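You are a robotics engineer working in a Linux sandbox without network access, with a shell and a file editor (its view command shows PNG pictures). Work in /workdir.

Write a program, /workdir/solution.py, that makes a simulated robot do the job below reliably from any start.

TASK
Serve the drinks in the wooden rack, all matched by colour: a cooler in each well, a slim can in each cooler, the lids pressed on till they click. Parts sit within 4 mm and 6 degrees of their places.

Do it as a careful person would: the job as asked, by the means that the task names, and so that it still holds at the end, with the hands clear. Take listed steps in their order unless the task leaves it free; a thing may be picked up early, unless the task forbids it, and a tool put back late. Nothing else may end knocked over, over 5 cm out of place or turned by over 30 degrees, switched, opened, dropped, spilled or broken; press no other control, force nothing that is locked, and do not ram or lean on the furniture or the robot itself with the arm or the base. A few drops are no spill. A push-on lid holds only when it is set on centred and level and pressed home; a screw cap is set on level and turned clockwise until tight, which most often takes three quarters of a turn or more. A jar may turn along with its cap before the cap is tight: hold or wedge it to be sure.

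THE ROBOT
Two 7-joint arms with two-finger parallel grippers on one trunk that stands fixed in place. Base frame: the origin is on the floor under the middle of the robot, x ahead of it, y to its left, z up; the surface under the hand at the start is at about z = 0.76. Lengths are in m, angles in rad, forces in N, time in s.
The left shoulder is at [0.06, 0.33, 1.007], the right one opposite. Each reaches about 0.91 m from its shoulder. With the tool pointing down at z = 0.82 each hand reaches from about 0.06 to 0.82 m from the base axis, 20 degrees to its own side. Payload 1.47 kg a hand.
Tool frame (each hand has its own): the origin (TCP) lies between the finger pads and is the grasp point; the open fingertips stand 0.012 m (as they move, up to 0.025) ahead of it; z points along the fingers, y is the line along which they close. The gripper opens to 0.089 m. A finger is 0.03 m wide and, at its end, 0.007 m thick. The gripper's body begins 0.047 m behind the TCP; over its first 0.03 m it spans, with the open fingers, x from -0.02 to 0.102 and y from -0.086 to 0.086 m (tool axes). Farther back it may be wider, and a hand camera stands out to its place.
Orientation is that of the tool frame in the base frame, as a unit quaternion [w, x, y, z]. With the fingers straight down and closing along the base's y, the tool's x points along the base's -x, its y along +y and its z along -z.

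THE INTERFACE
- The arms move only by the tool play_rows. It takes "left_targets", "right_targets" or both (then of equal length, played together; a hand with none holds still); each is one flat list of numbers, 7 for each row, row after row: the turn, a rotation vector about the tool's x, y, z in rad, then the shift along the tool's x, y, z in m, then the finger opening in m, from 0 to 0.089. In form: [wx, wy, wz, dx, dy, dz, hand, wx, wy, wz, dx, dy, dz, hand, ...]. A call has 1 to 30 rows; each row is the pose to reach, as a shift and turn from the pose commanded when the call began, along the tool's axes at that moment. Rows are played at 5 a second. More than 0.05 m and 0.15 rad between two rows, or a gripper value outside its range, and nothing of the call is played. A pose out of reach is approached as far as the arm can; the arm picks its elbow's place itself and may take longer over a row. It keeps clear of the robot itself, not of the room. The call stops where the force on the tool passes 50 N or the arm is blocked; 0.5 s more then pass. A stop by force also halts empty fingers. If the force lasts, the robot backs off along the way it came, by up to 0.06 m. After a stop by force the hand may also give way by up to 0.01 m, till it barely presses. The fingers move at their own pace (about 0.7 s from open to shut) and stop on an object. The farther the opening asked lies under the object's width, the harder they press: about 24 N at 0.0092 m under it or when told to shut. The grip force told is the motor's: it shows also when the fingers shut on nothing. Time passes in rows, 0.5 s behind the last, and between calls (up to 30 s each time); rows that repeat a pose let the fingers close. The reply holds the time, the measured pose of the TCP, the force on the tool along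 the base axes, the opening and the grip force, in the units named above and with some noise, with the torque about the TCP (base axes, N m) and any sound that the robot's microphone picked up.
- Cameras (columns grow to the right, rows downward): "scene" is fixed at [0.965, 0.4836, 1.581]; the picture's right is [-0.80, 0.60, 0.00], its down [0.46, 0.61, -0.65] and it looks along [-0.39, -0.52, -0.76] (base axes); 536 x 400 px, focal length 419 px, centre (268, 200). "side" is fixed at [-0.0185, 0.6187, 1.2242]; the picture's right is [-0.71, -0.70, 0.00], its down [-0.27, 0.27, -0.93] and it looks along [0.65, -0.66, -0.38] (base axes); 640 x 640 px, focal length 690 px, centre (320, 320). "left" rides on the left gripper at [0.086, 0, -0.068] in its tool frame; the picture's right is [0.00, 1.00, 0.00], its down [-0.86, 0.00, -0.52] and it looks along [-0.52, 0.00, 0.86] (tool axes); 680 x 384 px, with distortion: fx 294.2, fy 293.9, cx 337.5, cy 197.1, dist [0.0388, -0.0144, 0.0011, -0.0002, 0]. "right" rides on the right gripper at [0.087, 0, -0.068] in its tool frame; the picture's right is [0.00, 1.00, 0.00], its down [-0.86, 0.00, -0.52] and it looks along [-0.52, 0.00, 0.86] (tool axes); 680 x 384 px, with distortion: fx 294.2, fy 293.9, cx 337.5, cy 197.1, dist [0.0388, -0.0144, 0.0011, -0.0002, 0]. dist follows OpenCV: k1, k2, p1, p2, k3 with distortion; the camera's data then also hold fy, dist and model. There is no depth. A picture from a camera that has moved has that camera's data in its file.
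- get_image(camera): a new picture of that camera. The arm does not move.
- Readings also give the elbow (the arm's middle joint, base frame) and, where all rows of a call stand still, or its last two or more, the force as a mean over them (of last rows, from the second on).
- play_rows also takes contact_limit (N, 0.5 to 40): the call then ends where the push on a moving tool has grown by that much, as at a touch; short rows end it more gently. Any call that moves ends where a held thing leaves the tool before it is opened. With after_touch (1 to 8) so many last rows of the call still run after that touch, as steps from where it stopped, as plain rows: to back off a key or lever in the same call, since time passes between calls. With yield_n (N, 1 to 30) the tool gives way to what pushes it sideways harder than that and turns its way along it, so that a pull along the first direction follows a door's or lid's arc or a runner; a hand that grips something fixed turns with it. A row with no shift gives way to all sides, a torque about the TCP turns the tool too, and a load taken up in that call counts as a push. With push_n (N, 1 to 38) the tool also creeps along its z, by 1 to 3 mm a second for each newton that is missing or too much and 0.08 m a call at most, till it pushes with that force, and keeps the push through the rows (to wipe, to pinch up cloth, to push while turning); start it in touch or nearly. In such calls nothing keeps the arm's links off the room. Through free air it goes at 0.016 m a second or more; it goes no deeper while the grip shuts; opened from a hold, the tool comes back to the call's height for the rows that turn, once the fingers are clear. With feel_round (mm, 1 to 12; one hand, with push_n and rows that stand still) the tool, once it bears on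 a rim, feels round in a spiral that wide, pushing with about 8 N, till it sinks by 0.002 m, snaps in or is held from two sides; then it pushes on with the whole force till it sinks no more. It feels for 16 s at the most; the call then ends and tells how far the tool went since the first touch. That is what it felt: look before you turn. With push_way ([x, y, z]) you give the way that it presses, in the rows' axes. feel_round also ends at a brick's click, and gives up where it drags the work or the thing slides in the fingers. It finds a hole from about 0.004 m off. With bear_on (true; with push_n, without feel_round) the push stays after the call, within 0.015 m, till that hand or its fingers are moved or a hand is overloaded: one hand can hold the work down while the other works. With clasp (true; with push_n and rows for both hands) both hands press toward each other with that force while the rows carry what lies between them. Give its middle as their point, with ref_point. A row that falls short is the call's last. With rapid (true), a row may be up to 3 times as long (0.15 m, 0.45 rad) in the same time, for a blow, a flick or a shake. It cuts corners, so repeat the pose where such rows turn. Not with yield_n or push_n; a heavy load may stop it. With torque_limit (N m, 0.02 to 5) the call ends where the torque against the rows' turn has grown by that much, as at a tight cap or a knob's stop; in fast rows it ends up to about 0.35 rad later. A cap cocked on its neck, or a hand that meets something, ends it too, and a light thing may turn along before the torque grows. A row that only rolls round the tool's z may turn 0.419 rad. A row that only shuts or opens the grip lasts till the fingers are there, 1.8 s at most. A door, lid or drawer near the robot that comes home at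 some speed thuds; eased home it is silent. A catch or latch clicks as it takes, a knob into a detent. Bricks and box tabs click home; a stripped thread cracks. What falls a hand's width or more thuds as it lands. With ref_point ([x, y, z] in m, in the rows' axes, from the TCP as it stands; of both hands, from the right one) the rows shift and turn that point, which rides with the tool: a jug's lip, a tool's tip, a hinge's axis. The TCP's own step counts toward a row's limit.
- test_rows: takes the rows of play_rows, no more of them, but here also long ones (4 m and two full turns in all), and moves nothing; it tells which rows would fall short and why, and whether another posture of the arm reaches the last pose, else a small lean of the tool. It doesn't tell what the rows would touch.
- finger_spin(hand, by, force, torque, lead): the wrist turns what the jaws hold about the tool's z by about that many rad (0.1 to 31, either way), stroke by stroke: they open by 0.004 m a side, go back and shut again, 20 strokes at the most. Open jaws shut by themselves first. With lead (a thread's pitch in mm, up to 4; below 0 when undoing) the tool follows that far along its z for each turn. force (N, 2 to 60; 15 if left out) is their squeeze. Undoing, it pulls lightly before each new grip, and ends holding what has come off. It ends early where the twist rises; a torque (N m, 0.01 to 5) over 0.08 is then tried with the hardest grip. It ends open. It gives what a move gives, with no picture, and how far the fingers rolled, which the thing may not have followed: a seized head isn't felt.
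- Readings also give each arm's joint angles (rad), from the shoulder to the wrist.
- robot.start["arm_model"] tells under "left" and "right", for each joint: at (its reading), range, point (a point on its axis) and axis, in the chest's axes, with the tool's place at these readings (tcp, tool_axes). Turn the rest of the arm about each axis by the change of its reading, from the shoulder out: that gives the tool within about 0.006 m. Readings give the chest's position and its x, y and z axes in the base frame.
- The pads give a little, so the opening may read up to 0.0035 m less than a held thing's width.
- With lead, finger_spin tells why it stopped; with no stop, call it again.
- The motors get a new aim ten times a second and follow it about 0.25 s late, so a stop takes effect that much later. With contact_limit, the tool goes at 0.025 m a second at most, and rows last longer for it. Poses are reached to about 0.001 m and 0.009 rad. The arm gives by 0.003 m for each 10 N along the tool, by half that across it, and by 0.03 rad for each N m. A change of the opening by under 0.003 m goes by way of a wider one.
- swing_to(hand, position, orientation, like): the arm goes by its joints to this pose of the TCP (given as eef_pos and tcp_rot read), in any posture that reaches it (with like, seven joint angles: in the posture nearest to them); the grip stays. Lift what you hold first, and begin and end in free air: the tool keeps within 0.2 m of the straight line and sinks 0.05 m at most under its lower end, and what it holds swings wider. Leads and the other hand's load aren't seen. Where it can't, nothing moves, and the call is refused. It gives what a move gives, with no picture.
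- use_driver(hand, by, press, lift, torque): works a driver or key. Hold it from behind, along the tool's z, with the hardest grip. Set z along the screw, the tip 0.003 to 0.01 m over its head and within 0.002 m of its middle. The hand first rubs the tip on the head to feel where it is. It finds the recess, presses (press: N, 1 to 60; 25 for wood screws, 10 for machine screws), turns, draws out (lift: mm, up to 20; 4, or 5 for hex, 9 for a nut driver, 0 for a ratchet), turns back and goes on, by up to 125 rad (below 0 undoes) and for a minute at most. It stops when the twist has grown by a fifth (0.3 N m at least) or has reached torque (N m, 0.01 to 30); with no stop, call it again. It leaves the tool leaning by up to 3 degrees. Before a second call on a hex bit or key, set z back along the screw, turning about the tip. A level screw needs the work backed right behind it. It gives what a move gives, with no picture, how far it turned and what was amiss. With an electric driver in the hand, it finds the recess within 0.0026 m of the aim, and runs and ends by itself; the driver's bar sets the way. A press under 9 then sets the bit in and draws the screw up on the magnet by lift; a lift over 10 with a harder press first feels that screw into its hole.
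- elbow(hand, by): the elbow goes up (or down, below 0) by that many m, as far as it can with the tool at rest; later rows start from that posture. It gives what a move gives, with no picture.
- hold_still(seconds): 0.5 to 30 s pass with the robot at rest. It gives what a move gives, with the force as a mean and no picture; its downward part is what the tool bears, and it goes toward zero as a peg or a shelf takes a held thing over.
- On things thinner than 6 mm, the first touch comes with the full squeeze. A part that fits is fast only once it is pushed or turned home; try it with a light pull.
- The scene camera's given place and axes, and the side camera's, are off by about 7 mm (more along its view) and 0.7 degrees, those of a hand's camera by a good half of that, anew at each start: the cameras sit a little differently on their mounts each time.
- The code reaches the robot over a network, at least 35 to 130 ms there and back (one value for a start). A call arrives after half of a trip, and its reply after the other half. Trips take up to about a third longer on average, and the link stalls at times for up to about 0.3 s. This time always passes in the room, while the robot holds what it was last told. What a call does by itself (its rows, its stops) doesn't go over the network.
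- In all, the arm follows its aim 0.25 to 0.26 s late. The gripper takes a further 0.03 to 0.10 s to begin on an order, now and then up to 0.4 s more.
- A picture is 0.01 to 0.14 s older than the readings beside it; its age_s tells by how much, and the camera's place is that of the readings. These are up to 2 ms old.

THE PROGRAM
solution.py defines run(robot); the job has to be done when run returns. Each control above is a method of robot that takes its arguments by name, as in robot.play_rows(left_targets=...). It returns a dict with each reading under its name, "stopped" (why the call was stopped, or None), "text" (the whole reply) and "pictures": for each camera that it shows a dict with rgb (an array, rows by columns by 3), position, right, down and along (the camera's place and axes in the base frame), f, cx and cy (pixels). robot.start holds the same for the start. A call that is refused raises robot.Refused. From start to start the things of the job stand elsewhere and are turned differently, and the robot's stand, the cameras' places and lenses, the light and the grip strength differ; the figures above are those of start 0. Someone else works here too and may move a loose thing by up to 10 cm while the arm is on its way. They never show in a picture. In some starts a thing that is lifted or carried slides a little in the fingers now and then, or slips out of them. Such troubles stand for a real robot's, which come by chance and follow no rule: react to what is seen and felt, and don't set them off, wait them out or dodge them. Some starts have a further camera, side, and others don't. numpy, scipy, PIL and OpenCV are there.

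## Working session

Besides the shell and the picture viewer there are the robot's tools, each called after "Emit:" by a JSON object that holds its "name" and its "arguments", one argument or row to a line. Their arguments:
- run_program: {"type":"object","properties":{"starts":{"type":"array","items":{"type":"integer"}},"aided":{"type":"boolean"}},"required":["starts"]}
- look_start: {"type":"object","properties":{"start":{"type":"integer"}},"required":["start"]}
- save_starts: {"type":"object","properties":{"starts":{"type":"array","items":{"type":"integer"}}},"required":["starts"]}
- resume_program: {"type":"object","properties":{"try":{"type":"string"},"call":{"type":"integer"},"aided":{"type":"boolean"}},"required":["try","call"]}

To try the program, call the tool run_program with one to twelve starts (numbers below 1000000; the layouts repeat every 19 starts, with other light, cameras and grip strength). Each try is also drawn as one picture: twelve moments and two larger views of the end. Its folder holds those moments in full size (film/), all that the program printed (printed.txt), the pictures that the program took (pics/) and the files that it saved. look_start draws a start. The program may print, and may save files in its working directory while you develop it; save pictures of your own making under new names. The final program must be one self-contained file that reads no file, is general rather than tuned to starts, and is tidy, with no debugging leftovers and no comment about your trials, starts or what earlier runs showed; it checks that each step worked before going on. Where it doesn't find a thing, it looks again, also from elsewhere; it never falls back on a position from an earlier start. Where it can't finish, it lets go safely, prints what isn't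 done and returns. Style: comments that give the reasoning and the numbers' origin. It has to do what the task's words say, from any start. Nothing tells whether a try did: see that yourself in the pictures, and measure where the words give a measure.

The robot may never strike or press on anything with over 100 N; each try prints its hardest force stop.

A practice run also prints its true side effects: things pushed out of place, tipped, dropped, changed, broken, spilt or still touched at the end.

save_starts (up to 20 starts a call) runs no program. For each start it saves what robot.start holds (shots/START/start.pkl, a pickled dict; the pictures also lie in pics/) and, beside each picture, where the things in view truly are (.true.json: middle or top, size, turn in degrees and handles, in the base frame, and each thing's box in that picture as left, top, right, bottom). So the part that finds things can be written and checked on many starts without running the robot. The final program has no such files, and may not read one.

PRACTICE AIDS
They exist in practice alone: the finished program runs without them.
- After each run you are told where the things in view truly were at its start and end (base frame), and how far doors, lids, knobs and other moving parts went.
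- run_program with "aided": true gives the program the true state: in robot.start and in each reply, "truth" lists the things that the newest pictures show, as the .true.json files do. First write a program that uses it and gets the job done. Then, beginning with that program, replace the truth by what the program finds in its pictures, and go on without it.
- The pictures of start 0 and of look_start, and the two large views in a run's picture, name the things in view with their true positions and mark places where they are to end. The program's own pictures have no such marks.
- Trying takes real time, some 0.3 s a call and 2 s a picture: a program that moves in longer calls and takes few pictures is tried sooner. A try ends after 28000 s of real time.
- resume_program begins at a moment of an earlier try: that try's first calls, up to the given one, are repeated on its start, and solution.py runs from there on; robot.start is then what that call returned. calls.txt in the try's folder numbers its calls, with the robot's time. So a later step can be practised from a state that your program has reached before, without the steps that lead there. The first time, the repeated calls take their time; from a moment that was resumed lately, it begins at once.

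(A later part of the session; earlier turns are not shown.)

Emit:
{"name": "run_program", "arguments": {
  "starts": [410,411,412,413,414,415,416,417,418,421]
}}

```text
start 410: the program ran to its end; ended at 609 s after 282 calls; force stops 0; side effects: none; picture: runs/039_start410/film.png
truly, at the start (base frame, m): drinks rack middle [0.742, -0.186, 0.777], turned -88.0 degrees; red can cooler middle [0.563, 0.155, 0.809], turned -90.0 degrees; slim red can middle [0.655, -0.025, 0.832], turned -110.0 degrees; yellow can cooler middle [0.747, 0.065, 0.809], turned -90.0 degrees; slim yellow can middle [0.563, 0.065, 0.832], turned -96.0 degrees; green can cooler middle [0.655, 0.155, 0.809], turned -90.0 degrees; slim green can middle [0.563, -0.025, 0.832], turned -82.0 degrees; blue can cooler middle [0.858, -0.006, 0.804], turned -99.0 degrees; slim blue can middle [0.648, 0.073, 0.832], turned 65.0 degrees; red can lid middle [0.747, 0.155, 0.773], turned -90.0 degrees; yellow can lid middle [0.747, 0.245, 0.773], turned -90.0 degrees; green can lid middle [0.579, 0.253, 0.773], turned 73.0 degrees; blue can lid middle [0.655, 0.245, 0.773], turned -90.0 degrees; salt shaker middle [0.59, -0.26, 0.804], turned -90.0 degrees; serving tray middle [0.655, 0.11, 0.764], turned -90.0 degrees; tumbler middle [0.61, -0.4, 0.806], turned -90.0 degrees
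truly, at the end (base frame, m): drinks rack middle [0.742, -0.187, 0.777], turned -88.0 degrees; red can cooler middle [0.692, -0.139, 0.818], turned -78.0 degrees; slim red can middle [0.691, -0.139, 0.846], turned -128.0 degrees; yellow can cooler middle [0.695, -0.236, 0.818], turned -98.0 degrees; slim yellow can middle [0.695, -0.236, 0.846], turned -126.0 degrees; green can cooler middle [0.789, -0.136, 0.818], turned -120.0 degrees; slim green can middle [0.789, -0.137, 0.846], turned -121.0 degrees; blue can cooler middle [0.791, -0.232, 0.818], turned -92.0 degrees; slim blue can middle [0.791, -0.233, 0.846], turned 31.0 degrees; red can lid middle [0.691, -0.139, 0.916], turned -90.0 degrees; yellow can lid middle [0.695, -0.236, 0.916], turned -165.0 degrees; green can lid middle [0.789, -0.137, 0.916], turned 92.0 degrees; blue can lid middle [0.791, -0.233, 0.916], turned -119.0 degrees; salt shaker middle [0.59, -0.26, 0.804], turned -90.0 degrees; tumbler middle [0.61, -0.4, 0.806], turned -90.0 degrees
truly, parts that move: selector sixth input button slides from 0 (shut) to 3 (open) mm: -0 at the start, -0 to -0 on the way, -0 at the end; orange can ring pull turns from 0 (shut) to 100 (open) degrees: -0 at the start, -0 to -0 on the way, -0 at the end; sound switch slides from 0 (shut) to 7 (open) mm: 0 at the start, 0 to 0 on the way, 0 at the end; repeat switch slides from 0 (shut) to 7 (open) mm: 0 at the start, 0 to 0 on the way, 0 at the end; key lock switch slides from 0 (shut) to 7 (open) mm: 0 at the start, 0 to 0 on the way, 0 at the end
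All four drinks are served.

start 411: the program ran to its end; ended at 702 s after 340 calls; force stops 0; side effects: none; picture: runs/039_start411/film.png
truly, at the start (base frame, m): drinks rack middle [0.745, -0.18, 0.777], turned -90.0 degrees; red can cooler middle [0.574, 0.143, 0.809], turned -104.0 degrees; slim red can middle [0.655, -0.025, 0.832], turned -110.0 degrees; yellow can cooler middle [0.747, 0.065, 0.809], turned -90.0 degrees; slim yellow can middle [0.563, 0.065, 0.832], turned -96.0 degrees; green can cooler middle [0.655, 0.155, 0.809], turned -90.0 degrees; slim green can middle [0.563, -0.025, 0.832], turned -82.0 degrees; blue can cooler middle [0.859, -0.013, 0.804], turned -127.0 degrees; slim blue can middle [0.664, 0.057, 0.832], turned 85.0 degrees; red can lid middle [0.747, 0.155, 0.773], turned -90.0 degrees; yellow can lid middle [0.747, 0.245, 0.773], turned -90.0 degrees; green can lid middle [0.582, 0.251, 0.773], turned -93.0 degrees; blue can lid middle [0.672, 0.247, 0.773], turned 95.0 degrees; salt shaker middle [0.59, -0.26, 0.804], turned -90.0 degrees
truly, at the end (base frame, m): drinks rack middle [0.745, -0.18, 0.777], turned -90.0 degrees; red can cooler middle [0.697, -0.132, 0.818], turned -111.0 degrees; slim red can middle [0.697, -0.132, 0.846], turned -90.0 degrees; yellow can cooler middle [0.697, -0.229, 0.818], turned -105.0 degrees; slim yellow can middle [0.698, -0.228, 0.846], turned -122.0 degrees; green can cooler middle [0.794, -0.133, 0.818], turned -128.0 degrees; slim green can middle [0.794, -0.133, 0.846], turned -138.0 degrees; blue can cooler middle [0.794, -0.228, 0.818], turned -118.0 degrees; slim blue can middle [0.794, -0.228, 0.846], turned 41.0 degrees; red can lid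 middle [0.697, -0.132, 0.916], turned -89.0 degrees; yellow can lid middle [0.698, -0.228, 0.916], turned -176.0 degrees; green can lid middle [0.794, -0.133, 0.916], turned -81.0 degrees; blue can lid middle [0.794, -0.228, 0.916], turned 75.0 degrees; salt shaker middle [0.59, -0.26, 0.804], turned -90.0 degrees; tumbler middle [0.61, -0.4, 0.806], turned -90.0 degrees
truly, parts that move: orange can ring pull turns from 0 (shut) to 100 (open) degrees: -0 at the start, -0 to -0 on the way, -0 at the end; cassette slot flap turns from 0 (shut) to 90 (open) degrees: -0 at the start, -0 to -0 on the way, -0 at the end; tracking knob turns from -90 (shut) to 90 (open) degrees: -0 at the start, -0 to -0 on the way, -0 at the end; sound switch slides from 0 (shut) to 7 (open) mm: 0 at the start, 0 to 0 on the way, 0 at the end; repeat switch slides from 0 (shut) to 7 (open) mm: 0 at the start, 0 to 0 on the way, 0 at the end; key lock switch slides from 0 (shut) to 7 (open) mm: 0 at the start, 0 to 0 on the way, 0 at the end
Looking again: the right hand lost what it held.
All four drinks are served.

start 412: the program ran to its end; ended at 582 s after 278 calls; force stops 0; side effects: none; picture: runs/039_start412/film.png
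truly, at the start (base frame, m): drinks rack middle [0.745, -0.182, 0.777], turned -90.0 degrees; red can cooler middle [0.552, 0.163, 0.809], turned -91.0 degrees; slim red can middle [0.615, -0.004, 0.832], turned 90.0 degrees; yellow can cooler middle [0.843, -0.015, 0.804], turned -19.0 degrees; slim yellow can middle [0.55, 0.073, 0.832], turned -97.0 degrees; green can cooler middle [0.644, 0.162, 0.809], turned -91.0 degrees; slim green can middle [0.531, -0.027, 0.832], turned 134.0 degrees; blue can cooler middle [0.733, -0.02, 0.809], turned -91.0 degrees; slim blue can middle [0.678, 0.084, 0.832], turned 88.0 degrees; red can lid middle [0.719, 0.171, 0.773], turned -84.0 degrees; yellow can lid middle [0.737, 0.25, 0.773], turned -91.0 degrees; green can lid middle [0.553, 0.253, 0.773], turned -91.0 degrees; blue can lid middle [0.658, 0.248, 0.773], turned -1.0 degrees; salt shaker middle [0.59, -0.26, 0.804], turned -90.0 degrees; serving tray middle [0.643, 0.117, 0.764], turned -91.0 degrees; tumbler middle [0.61, -0.4, 0.806], turned -90.0 degrees
truly, at the end (base frame, m): drinks rack middle [0.744, -0.186, 0.777], turned -92.0 degrees; red can cooler middle [0.699, -0.137, 0.818], turned -126.0 degrees; slim red can middle [0.699, -0.137, 0.846], turned 84.0 degrees; yellow can cooler middle [0.695, -0.233, 0.818], turned -17.0 degrees; slim yellow can middle [0.696, -0.233, 0.846], turned -128.0 degrees; green can cooler middle [0.795, -0.139, 0.818], turned -69.0 degrees; slim green can middle [0.795, -0.139, 0.846], turned 71.0 degrees; blue can cooler middle [0.79, -0.236, 0.818], turned -124.0 degrees; slim blue can middle [0.79, -0.235, 0.846], turned 61.0 degrees; red can lid middle [0.699, -0.137, 0.916], turned -71.0 degrees; yellow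 can lid middle [0.696, -0.233, 0.916], turned -164.0 degrees; green can lid middle [0.795, -0.139, 0.916], turned -88.0 degrees; blue can lid middle [0.79, -0.235, 0.916], turned -24.0 degrees; salt shaker middle [0.59, -0.26, 0.804], turned -90.0 degrees; tumbler middle [0.61, -0.4, 0.806], turned -90.0 degrees
truly, parts that move: orange can ring pull turns from 0 (shut) to 100 (open) degrees: -0 at the start, -0 to -0 on the way, -0 at the end; tracking knob turns from -90 (shut) to 90 (open) degrees: -0 at the start, -0 to -0 on the way, -0 at the end; sound switch slides from 0 (shut) to 7 (open) mm: 0 at the start, 0 to 0 on the way, 0 at the end; repeat switch slides from 0 (shut) to 7 (open) mm: 0 at the start, 0 to 0 on the way, 0 at the end; key lock switch slides from 0 (shut) to 7 (open) mm: 0 at the start, 0 to 0 on the way, 0 at the end
All four drinks are served.

start 413: the program ran to its end; ended at 713 s after 354 calls; force stops 0; side effects: none; picture: runs/039_start413/film.png
truly, at the start (base frame, m): drinks rack middle [0.749, -0.184, 0.777], turned -86.0 degrees; red can cooler middle [0.549, 0.168, 0.809], turned -91.0 degrees; slim red can middle [0.667, -0.029, 0.832], turned 84.0 degrees; yellow can cooler middle [0.731, 0.074, 0.809], turned -91.0 degrees; slim yellow can middle [0.547, 0.078, 0.832], turned -97.0 degrees; green can cooler middle [0.641, 0.166, 0.809], turned -91.0 degrees; slim green can middle [0.577, -0.101, 0.827], turned 82.0 degrees; blue can cooler middle [0.881, -0.015, 0.804], turned 143.0 degrees; slim blue can middle [0.639, 0.076, 0.832], turned -69.0 degrees; red can lid middle [0.733, 0.164, 0.773], turned -91.0 degrees; yellow can lid middle [0.734, 0.254, 0.773], turned -91.0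 degrees; green can lid middle [0.551, 0.258, 0.773], turned -91.0 degrees; blue can lid middle [0.661, 0.255, 0.773], turned -96.0 degrees; salt shaker middle [0.59, -0.26, 0.804], turned -90.0 degrees; serving tray middle [0.64, 0.121, 0.764], turned -91.0 degrees; tumbler middle [0.61, -0.4, 0.806], turned -90.0 degrees
truly, at the end (base frame, m): drinks rack middle [0.749, -0.184, 0.777], turned -86.0 degrees; red can cooler middle [0.698, -0.14, 0.818], turned -96.0 degrees; slim red can middle [0.698, -0.14, 0.846], turned 66.0 degrees; yellow can cooler middle [0.704, -0.236, 0.818], turned -125.0 degrees; slim yellow can middle [0.704, -0.236, 0.846], turned -131.0 degrees; green can cooler middle [0.794, -0.133, 0.818], turned -124.0 degrees; slim green can middle [0.794, -0.133, 0.846], turned 34.0 degrees; blue can cooler middle [0.801, -0.229, 0.818], turned 153.0 degrees; slim blue can middle [0.802, -0.229, 0.846], turned -90.0 degrees; red can lid middle [0.698, -0.14, 0.916], turned -90.0 degrees; yellow can lid middle [0.704, -0.236, 0.916], turned -179.0 degrees; green can lid middle [0.794, -0.133, 0.916], turned -129.0 degrees; blue can lid middle [0.802, -0.229, 0.916], turned -117.0 degrees; salt shaker middle [0.59, -0.26, 0.804], turned -90.0 degrees; tumbler middle [0.61, -0.4, 0.806], turned -90.0 degrees
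truly, parts that move: tracking knob turns from -90 (shut) to 90 (open) degrees: -0 at the start, -0 to -0 on the way, -0 at the end; orange can ring pull turns from 0 (shut) to 100 (open) degrees: -0 at the start, -0 to -0 on the way, -0 at the end; repeat switch slides from 0 (shut) to 7 (open) mm: 0 at the start, 0 to 0 on the way, 0 at the end; key lock switch slides from 0 (shut) to 7 (open) mm: 0 at the start, 0 to 0 on the way, 0 at the end; cassette slot flap turns from 0 (shut) to 90 (open) degrees: -0 at the start, -0 to -0 on the way, -0 at the end
Looking again: the right hand lost what it held.
All four drinks are served.

start 414: the program ran to its end; ended at 755 s after 359 calls; force stops 0; side effects: none; picture: runs/039_start414/film.png
truly, at the start (base frame, m): drinks rack middle [0.745, -0.13, 0.777], turned -90.0 degrees; red can cooler middle [0.563, 0.278, 0.809], turned 117.0 degrees; slim red can middle [0.655, 0.025, 0.832], turned -110.0 degrees; yellow can cooler middle [0.747, 0.115, 0.809], turned -90.0 degrees; slim yellow can middle [0.578, 0.141, 0.832], turned -171.0 degrees; green can cooler middle [0.655, 0.205, 0.809], turned -90.0 degrees; slim green can middle [0.562, 0.043, 0.832], turned 18.0 degrees; blue can cooler middle [0.747, 0.025, 0.809], turned -90.0 degrees; slim blue can middle [0.655, 0.115, 0.832], turned -68.0 degrees; red can lid middle [0.747, 0.205, 0.773], turned -90.0 degrees; yellow can lid middle [0.747, 0.295, 0.773], turned -90.0 degrees; green can lid middle [0.541, 0.43, 0.768], turned 113.0 degrees; blue can lid middle [0.655, 0.295, 0.773], turned -90.0 degrees; salt shaker middle [0.59, -0.21, 0.804], turned -90.0 degrees; tumbler middle [0.61, -0.35, 0.806], turned -90.0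 degrees; cereal bowl middle [0.65, -0.49, 0.794], turned -90.0 degrees
truly, at the end (base frame, m): drinks rack middle [0.745, -0.13, 0.777], turned -90.0 degrees; red can cooler middle [0.697, -0.082, 0.818], turned 113.0 degrees; slim red can middle [0.696, -0.082, 0.846], turned -107.0 degrees; yellow can cooler middle [0.696, -0.179, 0.818], turned -89.0 degrees; slim yellow can middle [0.696, -0.179, 0.846], turned 160.0 degrees; green can cooler middle [0.792, -0.083, 0.818], turned -79.0 degrees; slim green can middle [0.792, -0.083, 0.846], turned 23.0 degrees; blue can cooler middle [0.794, -0.177, 0.818], turned -122.0 degrees; slim blue can middle [0.794, -0.177, 0.846], turned -66.0 degrees; red can lid middle [0.696, -0.082, 0.916], turned -157.0 degrees; yellow can lid middle [0.696, -0.179, 0.916], turned -171.0 degrees; green can lid middle [0.792, -0.083, 0.916], turned 72.0 degrees; blue can lid middle [0.794, -0.177, 0.916], turned -116.0 degrees; tumbler middle [0.61, -0.35, 0.806], turned -90.0 degrees; salt shaker middle [0.59, -0.21, 0.804], turned -90.0 degrees
truly, parts that move: orange can ring pull turns from 0 (shut) to 100 (open) degrees: -0 at the start, -0 to -0 on the way, -0 at the end; cassette slot flap turns from 0 (shut) to 90 (open) degrees: -0 at the start, -0 to -0 on the way, -0 at the end; key lock switch slides from 0 (shut) to 7 (open) mm: 0 at the start, 0 to 0 on the way, 0 at the end; television power button slides from 0 (shut) to 3 (open) mm: -0 at the start, -0 to -0 on the way, -0 at the end
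Looking again: the red lid did not go home.
All four drinks are served.

start 415: the program ran to its end; ended at 672 s after 326 calls; force stops 0; side effects: none; picture: runs/039_start415/film.png
truly, at the start (base frame, m): drinks rack middle [0.743, -0.184, 0.777], turned -94.0 degrees; red can cooler middle [0.549, 0.162, 0.809], turned -90.0 degrees; slim red can middle [0.641, -0.018, 0.832], turned -110.0 degrees; yellow can cooler middle [0.733, 0.072, 0.809], turned -90.0 degrees; slim yellow can middle [0.541, 0.058, 0.832], turned -5.0 degrees; green can cooler middle [0.641, 0.162, 0.809], turned -90.0 degrees; slim green can middle [0.556, -0.025, 0.832], turned 89.0 degrees; blue can cooler middle [0.733, -0.018, 0.809], turned -90.0 degrees; slim blue can middle [0.641, 0.072, 0.832], turned -68.0 degrees; red can lid middle [0.733, 0.162, 0.773], turned -90.0 degrees; yellow can lid middle [0.733, 0.252, 0.773], turned -90.0 degrees; green can lid middle [0.549, 0.252, 0.773], turned -90.0 degrees; blue can lid middle [0.641, 0.252, 0.773], turned -90.0 degrees; salt shaker middle [0.59, -0.26, 0.804], turned -90.0 degrees; serving tray middle [0.641, 0.117, 0.764], turned -90.0 degrees; tumbler middle [0.61, -0.4, 0.806], turned -90.0 degrees
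truly, at the end (base frame, m): drinks rack middle [0.743, -0.184, 0.777], turned -94.0 degrees; red can cooler middle [0.7, -0.132, 0.818], turned -147.0 degrees; slim red can middle [0.7, -0.132, 0.846], turned -106.0 degrees; yellow can cooler middle [0.692, -0.228, 0.818], turned -130.0 degrees; slim yellow can middle [0.693, -0.227, 0.846], turned -32.0 degrees; green can cooler middle [0.795, -0.139, 0.818], turned -123.0 degrees; slim green can middle [0.796, -0.138, 0.846], turned 28.0 degrees; blue can cooler middle [0.788, -0.234, 0.818], turned -130.0 degrees; slim blue can middle [0.788, -0.234, 0.846], turned -110.0 degrees; red can lid middle [0.701, -0.132, 0.916], turned -92.0 degrees; yellow can lid middle [0.693, -0.227, 0.916], turned -126.0 degrees; green can lid middle [0.796, -0.138, 0.916], turned -69.0 degrees; blue can lid middle [0.788, -0.234, 0.916], turned -132.0 degrees; salt shaker middle [0.59, -0.26, 0.804], turned -90.0 degrees; tumbler middle [0.61, -0.4, 0.806], turned -90.0 degrees
truly, parts that move: selector sixth input button slides from 0 (shut) to 3 (open) mm: -0 at the start, -0 to -0 on the way, -0 at the end; tracking knob turns from -90 (shut) to 90 (open) degrees: -0 at the start, -0 to -0 on the way, -0 at the end; orange can ring pull turns from 0 (shut) to 100 (open) degrees: -0 at the start, -0 to -0 on the way, -0 at the end; sound switch slides from 0 (shut) to 7 (open) mm: 0 at the start, 0 to 0 on the way, 0 at the end; repeat switch slides from 0 (shut) to 7 (open) mm: 0 at the start, 0 to 0 on the way, 0 at the end
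Looking again: the yellow lid does not show where it should be.
All four drinks are served.

start 416: the program ran to its end; ended at 605 s after 280 calls; force stops 0; side effects: none; picture: runs/039_start416/film.png
truly, at the start (base frame, m): drinks rack middle [0.745, -0.13, 0.777], turned -90.0 degrees; red can cooler middle [0.563, 0.205, 0.809], turned -90.0 degrees; slim red can middle [0.655, 0.025, 0.832], turned -110.0 degrees; yellow can cooler middle [0.747, 0.115, 0.809], turned -90.0 degrees; slim yellow can middle [0.563, 0.115, 0.832], turned -96.0 degrees; green can cooler middle [0.655, 0.205, 0.809], turned -90.0 degrees; slim green can middle [0.545, 0.014, 0.832], turned 70.0 degrees; blue can cooler middle [0.877, 0.025, 0.804], turned 162.0 degrees; slim blue can middle [0.655, 0.115, 0.832], turned -68.0 degrees; red can lid middle [0.747, 0.205, 0.773], turned -90.0 degrees; yellow can lid middle [0.747, 0.295, 0.773], turned -90.0 degrees; green can lid middle [0.552, 0.299, 0.773], turned 89.0 degrees; blue can lid middle [0.655, 0.295, 0.773], turned -90.0 degrees; salt shaker middle [0.59, -0.21, 0.804], turned -90.0 degrees; tumbler middle [0.61, -0.35, 0.806], turned -90.0 degrees; serving tray middle [0.655, 0.16, 0.764], turned -90.0 degrees
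truly, at the end (base frame, m): drinks rack middle [0.745, -0.13, 0.777], turned -90.0 degrees; red can cooler middle [0.696, -0.083, 0.818], turned -79.0 degrees; slim red can middle [0.695, -0.083, 0.846], turned -101.0 degrees; yellow can cooler middle [0.698, -0.179, 0.818], turned -85.0 degrees; slim yellow can middle [0.698, -0.18, 0.846], turned -124.0 degrees; green can cooler middle [0.793, -0.082, 0.818], turned -62.0 degrees; slim green can middle [0.793, -0.081, 0.846], turned 17.0 degrees; blue can cooler middle [0.794, -0.178, 0.818], turned 127.0 degrees; slim blue can middle [0.794, -0.178, 0.846], turned -101.0 degrees; red can lid middle [0.695, -0.083, 0.916], turned -128.0 degrees; yellow can lid middle [0.698, -0.18, 0.916], turned -163.0 degrees; green can lid middle [0.793, -0.081, 0.916], turned 55.0 degrees; blue can lid middle [0.794, -0.178, 0.916], turned -117.0 degrees; tumbler middle [0.61, -0.35, 0.806], turned -90.0 degrees; salt shaker middle [0.59, -0.21, 0.804], turned -90.0 degrees
truly, parts that move: orange can ring pull turns from 0 (shut) to 100 (open) degrees: -0 at the start, -0 to -0 on the way, -0 at the end; cassette slot flap turns from 0 (shut) to 90 (open) degrees: -0 at the start, -0 to -0 on the way, -0 at the end; sound switch slides from 0 (shut) to 7 (open) mm: 0 at the start, 0 to 0 on the way, 0 at the end; repeat switch slides from 0 (shut) to 7 (open) mm: 0 at the start, 0 to 0 on the way, 0 at the end; key lock switch slides from 0 (shut) to 7 (open) mm: 0 at the start, 0 to 0 on the way, 0 at the end
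All four drinks are served.

start 417: the program ran to its end; ended at 572 s after 275 calls; force stops 0; side effects: none; picture: runs/039_start417/film.png
truly, at the start (base frame, m): drinks rack middle [0.745, -0.13, 0.777], turned -90.0 degrees; red can cooler middle [0.548, 0.214, 0.809], turned -90.0 degrees; slim red can middle [0.641, 0.034, 0.832], turned -110.0 degrees; yellow can cooler middle [0.863, 0.043, 0.804], turned -77.0 degrees; slim yellow can middle [0.549, 0.124, 0.832], turned -96.0 degrees; green can cooler middle [0.64, 0.214, 0.809], turned -90.0 degrees; slim green can middle [0.549, 0.034, 0.832], turned -82.0 degrees; blue can cooler middle [0.733, 0.034, 0.809], turned -90.0 degrees; slim blue can middle [0.619, 0.111, 0.832], turned 1.0 degrees; red can lid middle [0.732, 0.214, 0.773], turned -90.0 degrees; yellow can lid middle [0.732, 0.304, 0.773], turned -90.0 degrees; green can lid middle [0.555, 0.286, 0.773], turned -2.0 degrees; blue can lid middle [0.64, 0.304, 0.773], turned -90.0 degrees; salt shaker middle [0.59, -0.21, 0.804], turned -90.0 degrees; tumbler middle [0.61, -0.35, 0.806], turned -90.0 degrees; serving tray middle [0.64, 0.169, 0.764], turned -90.0 degrees
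truly, at the end (base frame, m): drinks rack middle [0.745, -0.13, 0.777], turned -90.0 degrees; red can cooler middle [0.697, -0.083, 0.818], turned -69.0 degrees; slim red can middle [0.697, -0.082, 0.846], turned -99.0 degrees; yellow can cooler middle [0.698, -0.179, 0.818], turned -110.0 degrees; slim yellow can middle [0.698, -0.179, 0.846], turned -126.0 degrees; green can cooler middle [0.793, -0.081, 0.818], turned -99.0 degrees; slim green can middle [0.792, -0.081, 0.846], turned -99.0 degrees; blue can cooler middle [0.793, -0.177, 0.818], turned -123.0 degrees; slim blue can middle [0.793, -0.177, 0.846], turned 43.0 degrees; red can lid middle [0.697, -0.082, 0.916], turned -121.0 degrees; yellow can lid middle [0.698, -0.179, 0.916], turned -171.0 degrees; green can lid middle [0.792, -0.081, 0.916], turned -28.0 degrees; blue can lid middle [0.793, -0.177, 0.916], turned -88.0 degrees; tumbler middle [0.61, -0.35, 0.806], turned -90.0 degrees; salt shaker middle [0.59, -0.21, 0.804], turned -90.0 degrees
truly, parts that move: orange can ring pull turns from 0 (shut) to 100 (open) degrees: -0 at the start, -0 to -0 on the way, -0 at the end; cassette slot flap turns from 0 (shut) to 90 (open) degrees: -0 at the start, -0 to -0 on the way, -0 at the end; sound switch slides from 0 (shut) to 7 (open) mm: 0 at the start, 0 to 0 on the way, 0 at the end; repeat switch slides from 0 (shut) to 7 (open) mm: 0 at the start, 0 to 0 on the way, 0 at the end; key lock switch slides from 0 (shut) to 7 (open) mm: 0 at the start, 0 to 0 on the way, 0 at the end
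All four drinks are served.

start 418: the program ran to its end; ended at 580 s after 275 calls; force stops 0; side effects: none; picture: runs/039_start418/film.png
truly, at the start (base frame, m): drinks rack middle [0.736, -0.138, 0.777], turned -91.0 degrees; red can cooler middle [0.549, 0.213, 0.809], turned -90.0 degrees; slim red can middle [0.64, 0.033, 0.832], turned -110.0 degrees; yellow can cooler middle [0.733, 0.122, 0.809], turned -90.0 degrees; slim yellow can middle [0.556, 0.106, 0.832], turned 5.0 degrees; green can cooler middle [0.641, 0.213, 0.809], turned -90.0 degrees; slim green can middle [0.545, -0.049, 0.827], turned -141.0 degrees; blue can cooler middle [0.732, 0.032, 0.809], turned -90.0 degrees; slim blue can middle [0.641, 0.123, 0.832], turned -68.0 degrees; red can lid middle [0.733, 0.212, 0.773], turned -90.0 degrees; yellow can lid middle [0.733, 0.302, 0.773], turned -90.0 degrees; green can lid middle [0.549, 0.303, 0.773], turned -90.0 degrees; blue can lid middle [0.641, 0.303, 0.773], turned -90.0 degrees; salt shaker middle [0.59, -0.21, 0.804], turned -90.0 degrees; tumbler middle [0.61, -0.35, 0.806], turned -90.0 degrees
truly, at the end (base frame, m): drinks rack middle [0.736, -0.138, 0.777], turned -91.0 degrees; red can cooler middle [0.689, -0.089, 0.818], turned -77.0 degrees; slim red can middle [0.689, -0.09, 0.846], turned -106.0 degrees; yellow can cooler middle [0.688, -0.185, 0.818], turned -45.0 degrees; slim yellow can middle [0.688, -0.185, 0.846], turned -23.0 degrees; green can cooler middle [0.785, -0.092, 0.818], turned -109.0 degrees; slim green can middle [0.785, -0.092, 0.846], turned 163.0 degrees; blue can cooler middle [0.783, -0.187, 0.818], turned -125.0 degrees; slim blue can middle [0.783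, -0.187, 0.846], turned -102.0 degrees; red can lid middle [0.689, -0.09, 0.916], turned -123.0 degrees; yellow can lid middle [0.688, -0.185, 0.916], turned -172.0 degrees; green can lid middle [0.785, -0.092, 0.916], turned -105.0 degrees; blue can lid middle [0.783, -0.187, 0.916], turned -119.0 degrees; tumbler middle [0.61, -0.35, 0.806], turned -90.0 degrees; salt shaker middle [0.59, -0.21, 0.804], turned -90.0 degrees
truly, parts that move: cassette slot flap turns from 0 (shut) to 90 (open) degrees: -0 at the start, -0 to -0 on the way, -0 at the end; orange can ring pull turns from 0 (shut) to 100 (open) degrees: -0 at the start, -0 to -0 on the way, -0 at the end; television power button slides from 0 (shut) to 3 (open) mm: -0 at the start, -0 to -0 on the way, -0 at the end; key lock switch slides from 0 (shut) to 7 (open) mm: 0 at the start, 0 to 0 on the way, 0 at the end; recorder counter reset button slides from 0 (shut) to 2 (open) mm: -0 at the start, -0 to -0 on the way, -0 at the end; recorder stop button slides from 0 (shut) to 2 (open) mm: -0 at the start, -0 to -0 on the way, -0 at the end
All four drinks are served.

start 421: the program ran to its end; ended at 1271 s after 594 calls; force stops 0; side effects: none; picture: runs/039_start421/film.png
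truly, at the start (base frame, m): drinks rack middle [0.739, -0.232, 0.777], turned -91.0 degrees; red can cooler middle [0.54, 0.116, 0.809], turned -91.0 degrees; slim red can middle [0.627, -0.066, 0.832], turned -111.0 degrees; yellow can cooler middle [0.721, 0.021, 0.809], turned -91.0 degrees; slim yellow can middle [0.537, 0.026, 0.832], turned -97.0 degrees; green can cooler middle [0.632, 0.114, 0.809], turned -91.0 degrees; slim green can middle [0.535, -0.064, 0.832], turned -83.0 degrees; blue can cooler middle [0.887, 0.012, 0.804], turned 170.0 degrees; slim blue can middle [0.629, 0.024, 0.832], turned -69.0 degrees; red can lid middle [0.724, 0.111, 0.773], turned -91.0 degrees; yellow can lid middle [0.726, 0.201, 0.773], turned -91.0 degrees; green can lid middle [0.542, 0.206, 0.773], turned -91.0 degrees; blue can lid middle [0.634, 0.204, 0.773], turned -91.0 degrees; salt shaker middle [0.59, -0.31, 0.804], turned -90.0 degrees; tumbler middle [0.61, -0.45, 0.806], turned -90.0 degrees; serving tray middle [0.631, 0.069, 0.764], turned -91.0 degrees
truly, at the end (base frame, m): drinks rack middle [0.739, -0.232, 0.777], turned -91.0 degrees; red can cooler middle [0.693, -0.182, 0.818], turned -150.0 degrees; slim red can middle [0.694, -0.182, 0.846], turned -153.0 degrees; yellow can cooler middle [0.69, -0.279, 0.818], turned -123.0 degrees; slim yellow can middle [0.69, -0.279, 0.846], turned -130.0 degrees; green can cooler middle [0.789, -0.185, 0.818], turned -124.0 degrees; slim green can middle [0.789, -0.185, 0.846], turned -116.0 degrees; blue can cooler middle [0.924, 0.002, 0.804], turned 152.0 degrees; slim blue can middle [0.629, 0.024, 0.832], turned -69.0 degrees; red can lid middle [0.694, -0.182, 0.916], turned -76.0 degrees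; yellow can lid middle [0.69, -0.279, 0.916], turned -99.0 degrees; green can lid middle [0.789, -0.185, 0.916], turned -98.0 degrees; blue can lid middle [0.634, 0.204, 0.773], turned -91.0 degrees; salt shaker middle [0.59, -0.31, 0.804], turned -90.0 degrees; tumbler middle [0.61, -0.45, 0.806], turned -90.0 degrees
truly, parts that move: selector tape button slides from 0 (shut) to 3 (open) mm: -0 at the start, -0 to -0 on the way, -0 at the end; selector second input button slides from 0 (shut) to 3 (open) mm: -0 at the start, -0 to -0 on the way, -0 at the end; selector fifth input button slides from 0 (shut) to 3 (open) mm: -0 at the start, -0 to -0 on the way, -0 at the end; selector sixth input button slides from 0 (shut) to 3 (open) mm: -0 at the start, -0 to -0 on the way, -0 at the end; orange can ring pull turns from 0 (shut) to 100 (open) degrees: -0 at the start, -0 to -0 on the way, -0 at the end; cassette slot flap turns from 0 (shut) to 90 (open) degrees: -0 at the start, -0 to -0 on the way, -0 at the end; sound switch slides from 0 (shut) to 7 (open) mm: 0 at the start, 0 to 0 on the way, 0 at the end; repeat switch slides from 0 (shut) to 7 (open) mm: 0 at the start, 0 to 0 on the way, 0 at the end
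Looking again: the left hand lost what it held.
Looking again: no hand can get at the blue cooler.
Looking again: no hand can get at the blue cooler.
Looking again: no hand can get at the blue cooler.
Looking again: no hand can get at the blue cooler.
Looking again: no hand can get at the blue cooler.
Looking again: the red lid does not show where it should be.
Not in place: blue cooler, blue can, blue lid.
```

```bash
cd /workdir; cmp solution.py dev/final_039.py && echo same; ls runs | tail -15; ls runs/039_start421; cat runs/039_start421/printed.txt; wc -l runs/039_start421/calls.txt; wc -l src/*
```

```text
same
034_start408
035_start408
036_start300
037_start406
038_start406
039_start410
039_start411
039_start412
039_start413
039_start414
039_start415
039_start416
039_start417
039_start418
039_start421
calls.txt
film
film.png
pics
printed.txt
solution.py
Looking again: the left hand lost what it held.
Looking again: no hand can get at the blue cooler.
Looking again: no hand can get at the blue cooler.
Looking again: no hand can get at the blue cooler.
Looking again: no hand can get at the blue cooler.
Looking again: no hand can get at the blue cooler.
Looking again: the red lid does not show where it should be.
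Not in place: blue cooler, blue can, blue lid.
594 runs/039_start421/calls.txt
  105 src/a_head.py
  108 src/b_grip.py
  124 src/c_see.py
  125 src/d_fit.py
   48 src/d_outline.py
  298 src/e_scene.py
  207 src/f_plan.py
  172 src/g_arm.py
  309 src/z_job.py
 1496 total
```

```bash
cd /workdir; cat src/a_head.py src/b_grip.py
```

```text
"""Serve four drinks in the rack: coolers into wells, cans into coolers, lids onto cans.

Both hand cameras first survey the table. Every part is a cylinder, so it is found as a level
circle, and the same circles give the cameras' mounting errors; all else becomes a height map
to keep clear of. Each move is then planned on that scene, aimed by close pictures, ended by
touch and checked by another picture. Any surprise leads to a new survey and a new plan.

Units are metres, radians and newtons; places are in the base frame.
"""
import collections
import contextlib
import copy
import itertools
from dataclasses import dataclass

import cv2
import numpy as np
from scipy import ndimage
from scipy.optimize import least_squares
from scipy.spatial.transform import Rotation

UP = np.array([0.0, 0.0, 1.0])
COLOURS = ("red", "yellow", "green", "blue")
SIDE = {"left": 1.0, "right": -1.0}
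TABLE = 0.76                # as given with the robot
GROUND = TABLE + 0.003      # loose parts rest on the table or on the 5 mm tray


@dataclass(frozen=True)
class Shape:
    radius: float
    height: float
    seated: float       # its top above the rack's, once it is in its place
    edges: tuple        # radii of the circles that show on the top, outermost first
    wall: float = 0.0   # a thin rim shows as a bright line of this width
    bevel: float = 0.0  # the outermost circle lies this far under the top
    taper: float = 0.0  # the wall begins this far above the foot


# The set's measured dimensions, in the order of stacking. Wells are 20 mm deep, a cooler's floor
# is 5 mm thick, and a lid that has clicked overlaps its can by 5 mm.
SHAPES = {
    "well": Shape(0.0390, 0.034, 0.000, (0.0390, 0.0315)),
    "cooler": Shape(0.0305, 0.088, 0.068, (0.0303, 0.0281), wall=0.0022),
    "can": Shape(0.0265, 0.134, 0.119, (0.0249,), taper=0.005),
    "lid": Shape(0.0280, 0.016, 0.130, (0.0278,), bevel=0.0022),
}
RACK = TABLE + SHAPES["well"].height
BELOW = {"cooler": "well", "can": "cooler", "lid": "can"}


class Trouble(Exception):
    """A step did not work out; the message tells what was seen or felt."""


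def name(key):
    return f"{key[1]} {key[0]}"


def turn(vector):
    return Rotation.from_rotvec(vector).as_matrix()


def turn_between(a, b):
    """The rotation vector, in a's axes, that takes orientation a to b."""
    return Rotation.from_matrix(a.T @ b).as_rotvec()


def norm(v):
    return np.linalg.norm(v, axis=-1)


def unit(v):
    return v / np.maximum(norm(v), 1e-9)[..., None]


def across(v, axis):
    """The part of v at right angles to a unit axis."""
    return v - (v * axis).sum(-1, keepdims=True) * axis


def level(azimuth):
    """Horizontal unit vectors."""
    return np.stack([np.cos(azimuth), np.sin(azimuth), np.zeros_like(azimuth)], axis=-1)


def bearing(v):
    return np.arctan2(v[1], v[0])


def leaning(azimuth, lean):
    """Unit vectors that lean from straight up toward the azimuth."""
    return np.sin(lean)[..., None] * level(azimuth) + np.cos(lean)[..., None] * UP


def apart(a, b):
    """Distance as seen from above."""
    return norm(a[..., :2] - b[..., :2])


def at_height(point, z):
    """A copy of a point or pose with another z."""
    point = np.array(point, float)
    point[..., 2] = z
    return point


# ---------------------------------------------------------------- the arm's shape
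# A pose is (x, y, z, azimuth, tilt): the fingers lean from straight down toward the azimuth
# and close along a level line. The camera is on the outer, upper side. Lengths come from the
# robot's description and its arm model.

OPEN = 0.089
CAMERA = np.array([0.0865, 0.0, -0.068])
CAMERA_AXES = np.array([[0, 1, 0], [-0.85536, 0, -0.51803], [-0.51803, 0, 0.85536]])
PAD = 0.015                                  # half a finger's width
UPPER_ARM, FOREARM = 0.2977, 0.3512          # joint to joint


def tool_rotation(pose):
    out, tilt = level(pose[..., 3]), pose[..., 4, None]
    x = np.cos(tilt) * out + np.sin(tilt) * UP
    z = np.sin(tilt) * out - np.cos(tilt) * UP
    return np.stack([x, np.cross(z, x), z], axis=-1)


def shifted(pose, shift):
    return pose + np.append(shift, (0, 0))


def camera_offset(pose):
    return tool_rotation(pose) @ CAMERA


def finger_tip(opening):
    """How far the fingertips stand ahead of the TCP: they ride on 55 mm parallel links."""
    return np.sqrt(0.055 ** 2 - (opening / 2 - 0.009) ** 2) - 0.030


def finger_outline(opening):
    """The outer side of one finger, from its tip to the knuckle, as (y, z) in tool axes."""
    half, tip = opening / 2, finger_tip(opening)
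    knuckle = (np.interp(opening, (0.0, 0.07, OPEN), (0.054, 0.082, 0.086)),
               np.interp(opening, (0.0, 0.07, OPEN), (-0.038, -0.056, -0.066)))
    return np.array([(half, tip), (half + 0.007, tip), (half + 0.0135, tip - 0.011),
                     (half + 0.0135, tip - 0.040), (half + 0.020, tip - 0.047), knuckle])


def finger_points(opening):
    outline = finger_outline(opening)
    side = np.vstack([outline, (outline[2:-1] + outline[3:]) / 2, outline[-1] - (0, 0.012)])
    return np.array([(x, sign * y, z) for x in (-PAD, 0, PAD) for sign in (-1, 1) for y, z in side])


def slab(xs, half_width, z):
    return [(x, y, z) for x in xs for y in np.linspace(-half_width, half_width, 5)]


# The rigid parts of the hand, as measured on its pictures: palm, housing, the plug block on
# the lower side, and the camera with its bracket.
BODY_POINTS = np.array(
    slab((-0.02, 0, 0.02), 0.03, -0.047) + slab((-0.025, 0.025), 0.052, -0.075)
    + slab((-0.0375, 0.0375), 0.052, -0.115) + slab((-0.0375, 0.0375), 0.055, -0.16)
    + slab((-0.056, -0.04), 0.022, -0.081) + slab((-0.056,), 0.022, -0.121)
    + slab((0.072,), 0.018, -0.074) + slab((0.1,), 0.018, -0.058) + slab((0.107,), 0.018, -0.085))
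WRIST_RADIUS = 0.048


def shoulder(hand):
    return np.array([0.06, 0.33 * SIDE[hand], 1.007])


def wrist_joints(hand, pose):
    """Where the tool's axis meets the wrist link, and that link's other end."""
    along = tool_rotation(pose)[..., 2]
    heel = pose[..., :3] - 0.2468 * along
    return heel, heel - 0.076 * unit(across(heel - shoulder(hand), along))


def spare_reach(hand, pose):
    return UPPER_ARM + FOREARM - norm(wrist_joints(hand, pose)[1] - shoulder(hand))


def pulled_in(hand, pose, spare=0.006):
    """The pose, drawn level toward the shoulder till it is in reach. A straight elbow is slow."""
    pose = np.array(pose, float)
    for _ in range(4):
        inward = unit(across(shoulder(hand) - wrist_joints(hand, pose)[1], UP))
        pose[..., :3] += np.maximum(spare - spare_reach(hand, pose), 0)[..., None] * inward
    return pose


def forearm_line(hand, pose, lift=1.0, offset=0.0):
    """From the wrist back along the forearm, with the elbow `lift` of the way up."""
    back = shoulder(hand) - wrist_joints(hand, pose)[1]
    span = norm(back)
    cosine = (FOREARM ** 2 + span ** 2 - UPPER_ARM ** 2) / (2 * FOREARM * span)
    rise = (lift * np.arccos(np.clip(cosine, -1, 1)) + offset)[..., None]
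    return np.cos(rise) * unit(back) + np.sin(rise) * unit(across(UP, unit(back)))


def arm_centres(hand, pose):
    """Centres of balls that cover wrist and forearm; the elbow may stay half way down."""
    heel, wrist = wrist_joints(hand, pose)
    along, back = tool_rotation(pose)[..., 2], forearm_line(hand, pose, lift=0.5)
    return np.stack([heel + 0.07 * along, heel + 0.035 * along, heel, (heel + wrist) / 2]
                    + [wrist + k * back for k in np.arange(0, 0.25, 0.04)], axis=-2)


def wrist_bend(hand, pose):
    """Near zero the wrist is singular. The forearm's roll axis is 0.22 rad off its length."""
    roll_axis = -forearm_line(hand, pose, offset=0.22)
    return np.arccos(np.clip((roll_axis * tool_rotation(pose)[..., 2]).sum(-1), -1, 1))
```

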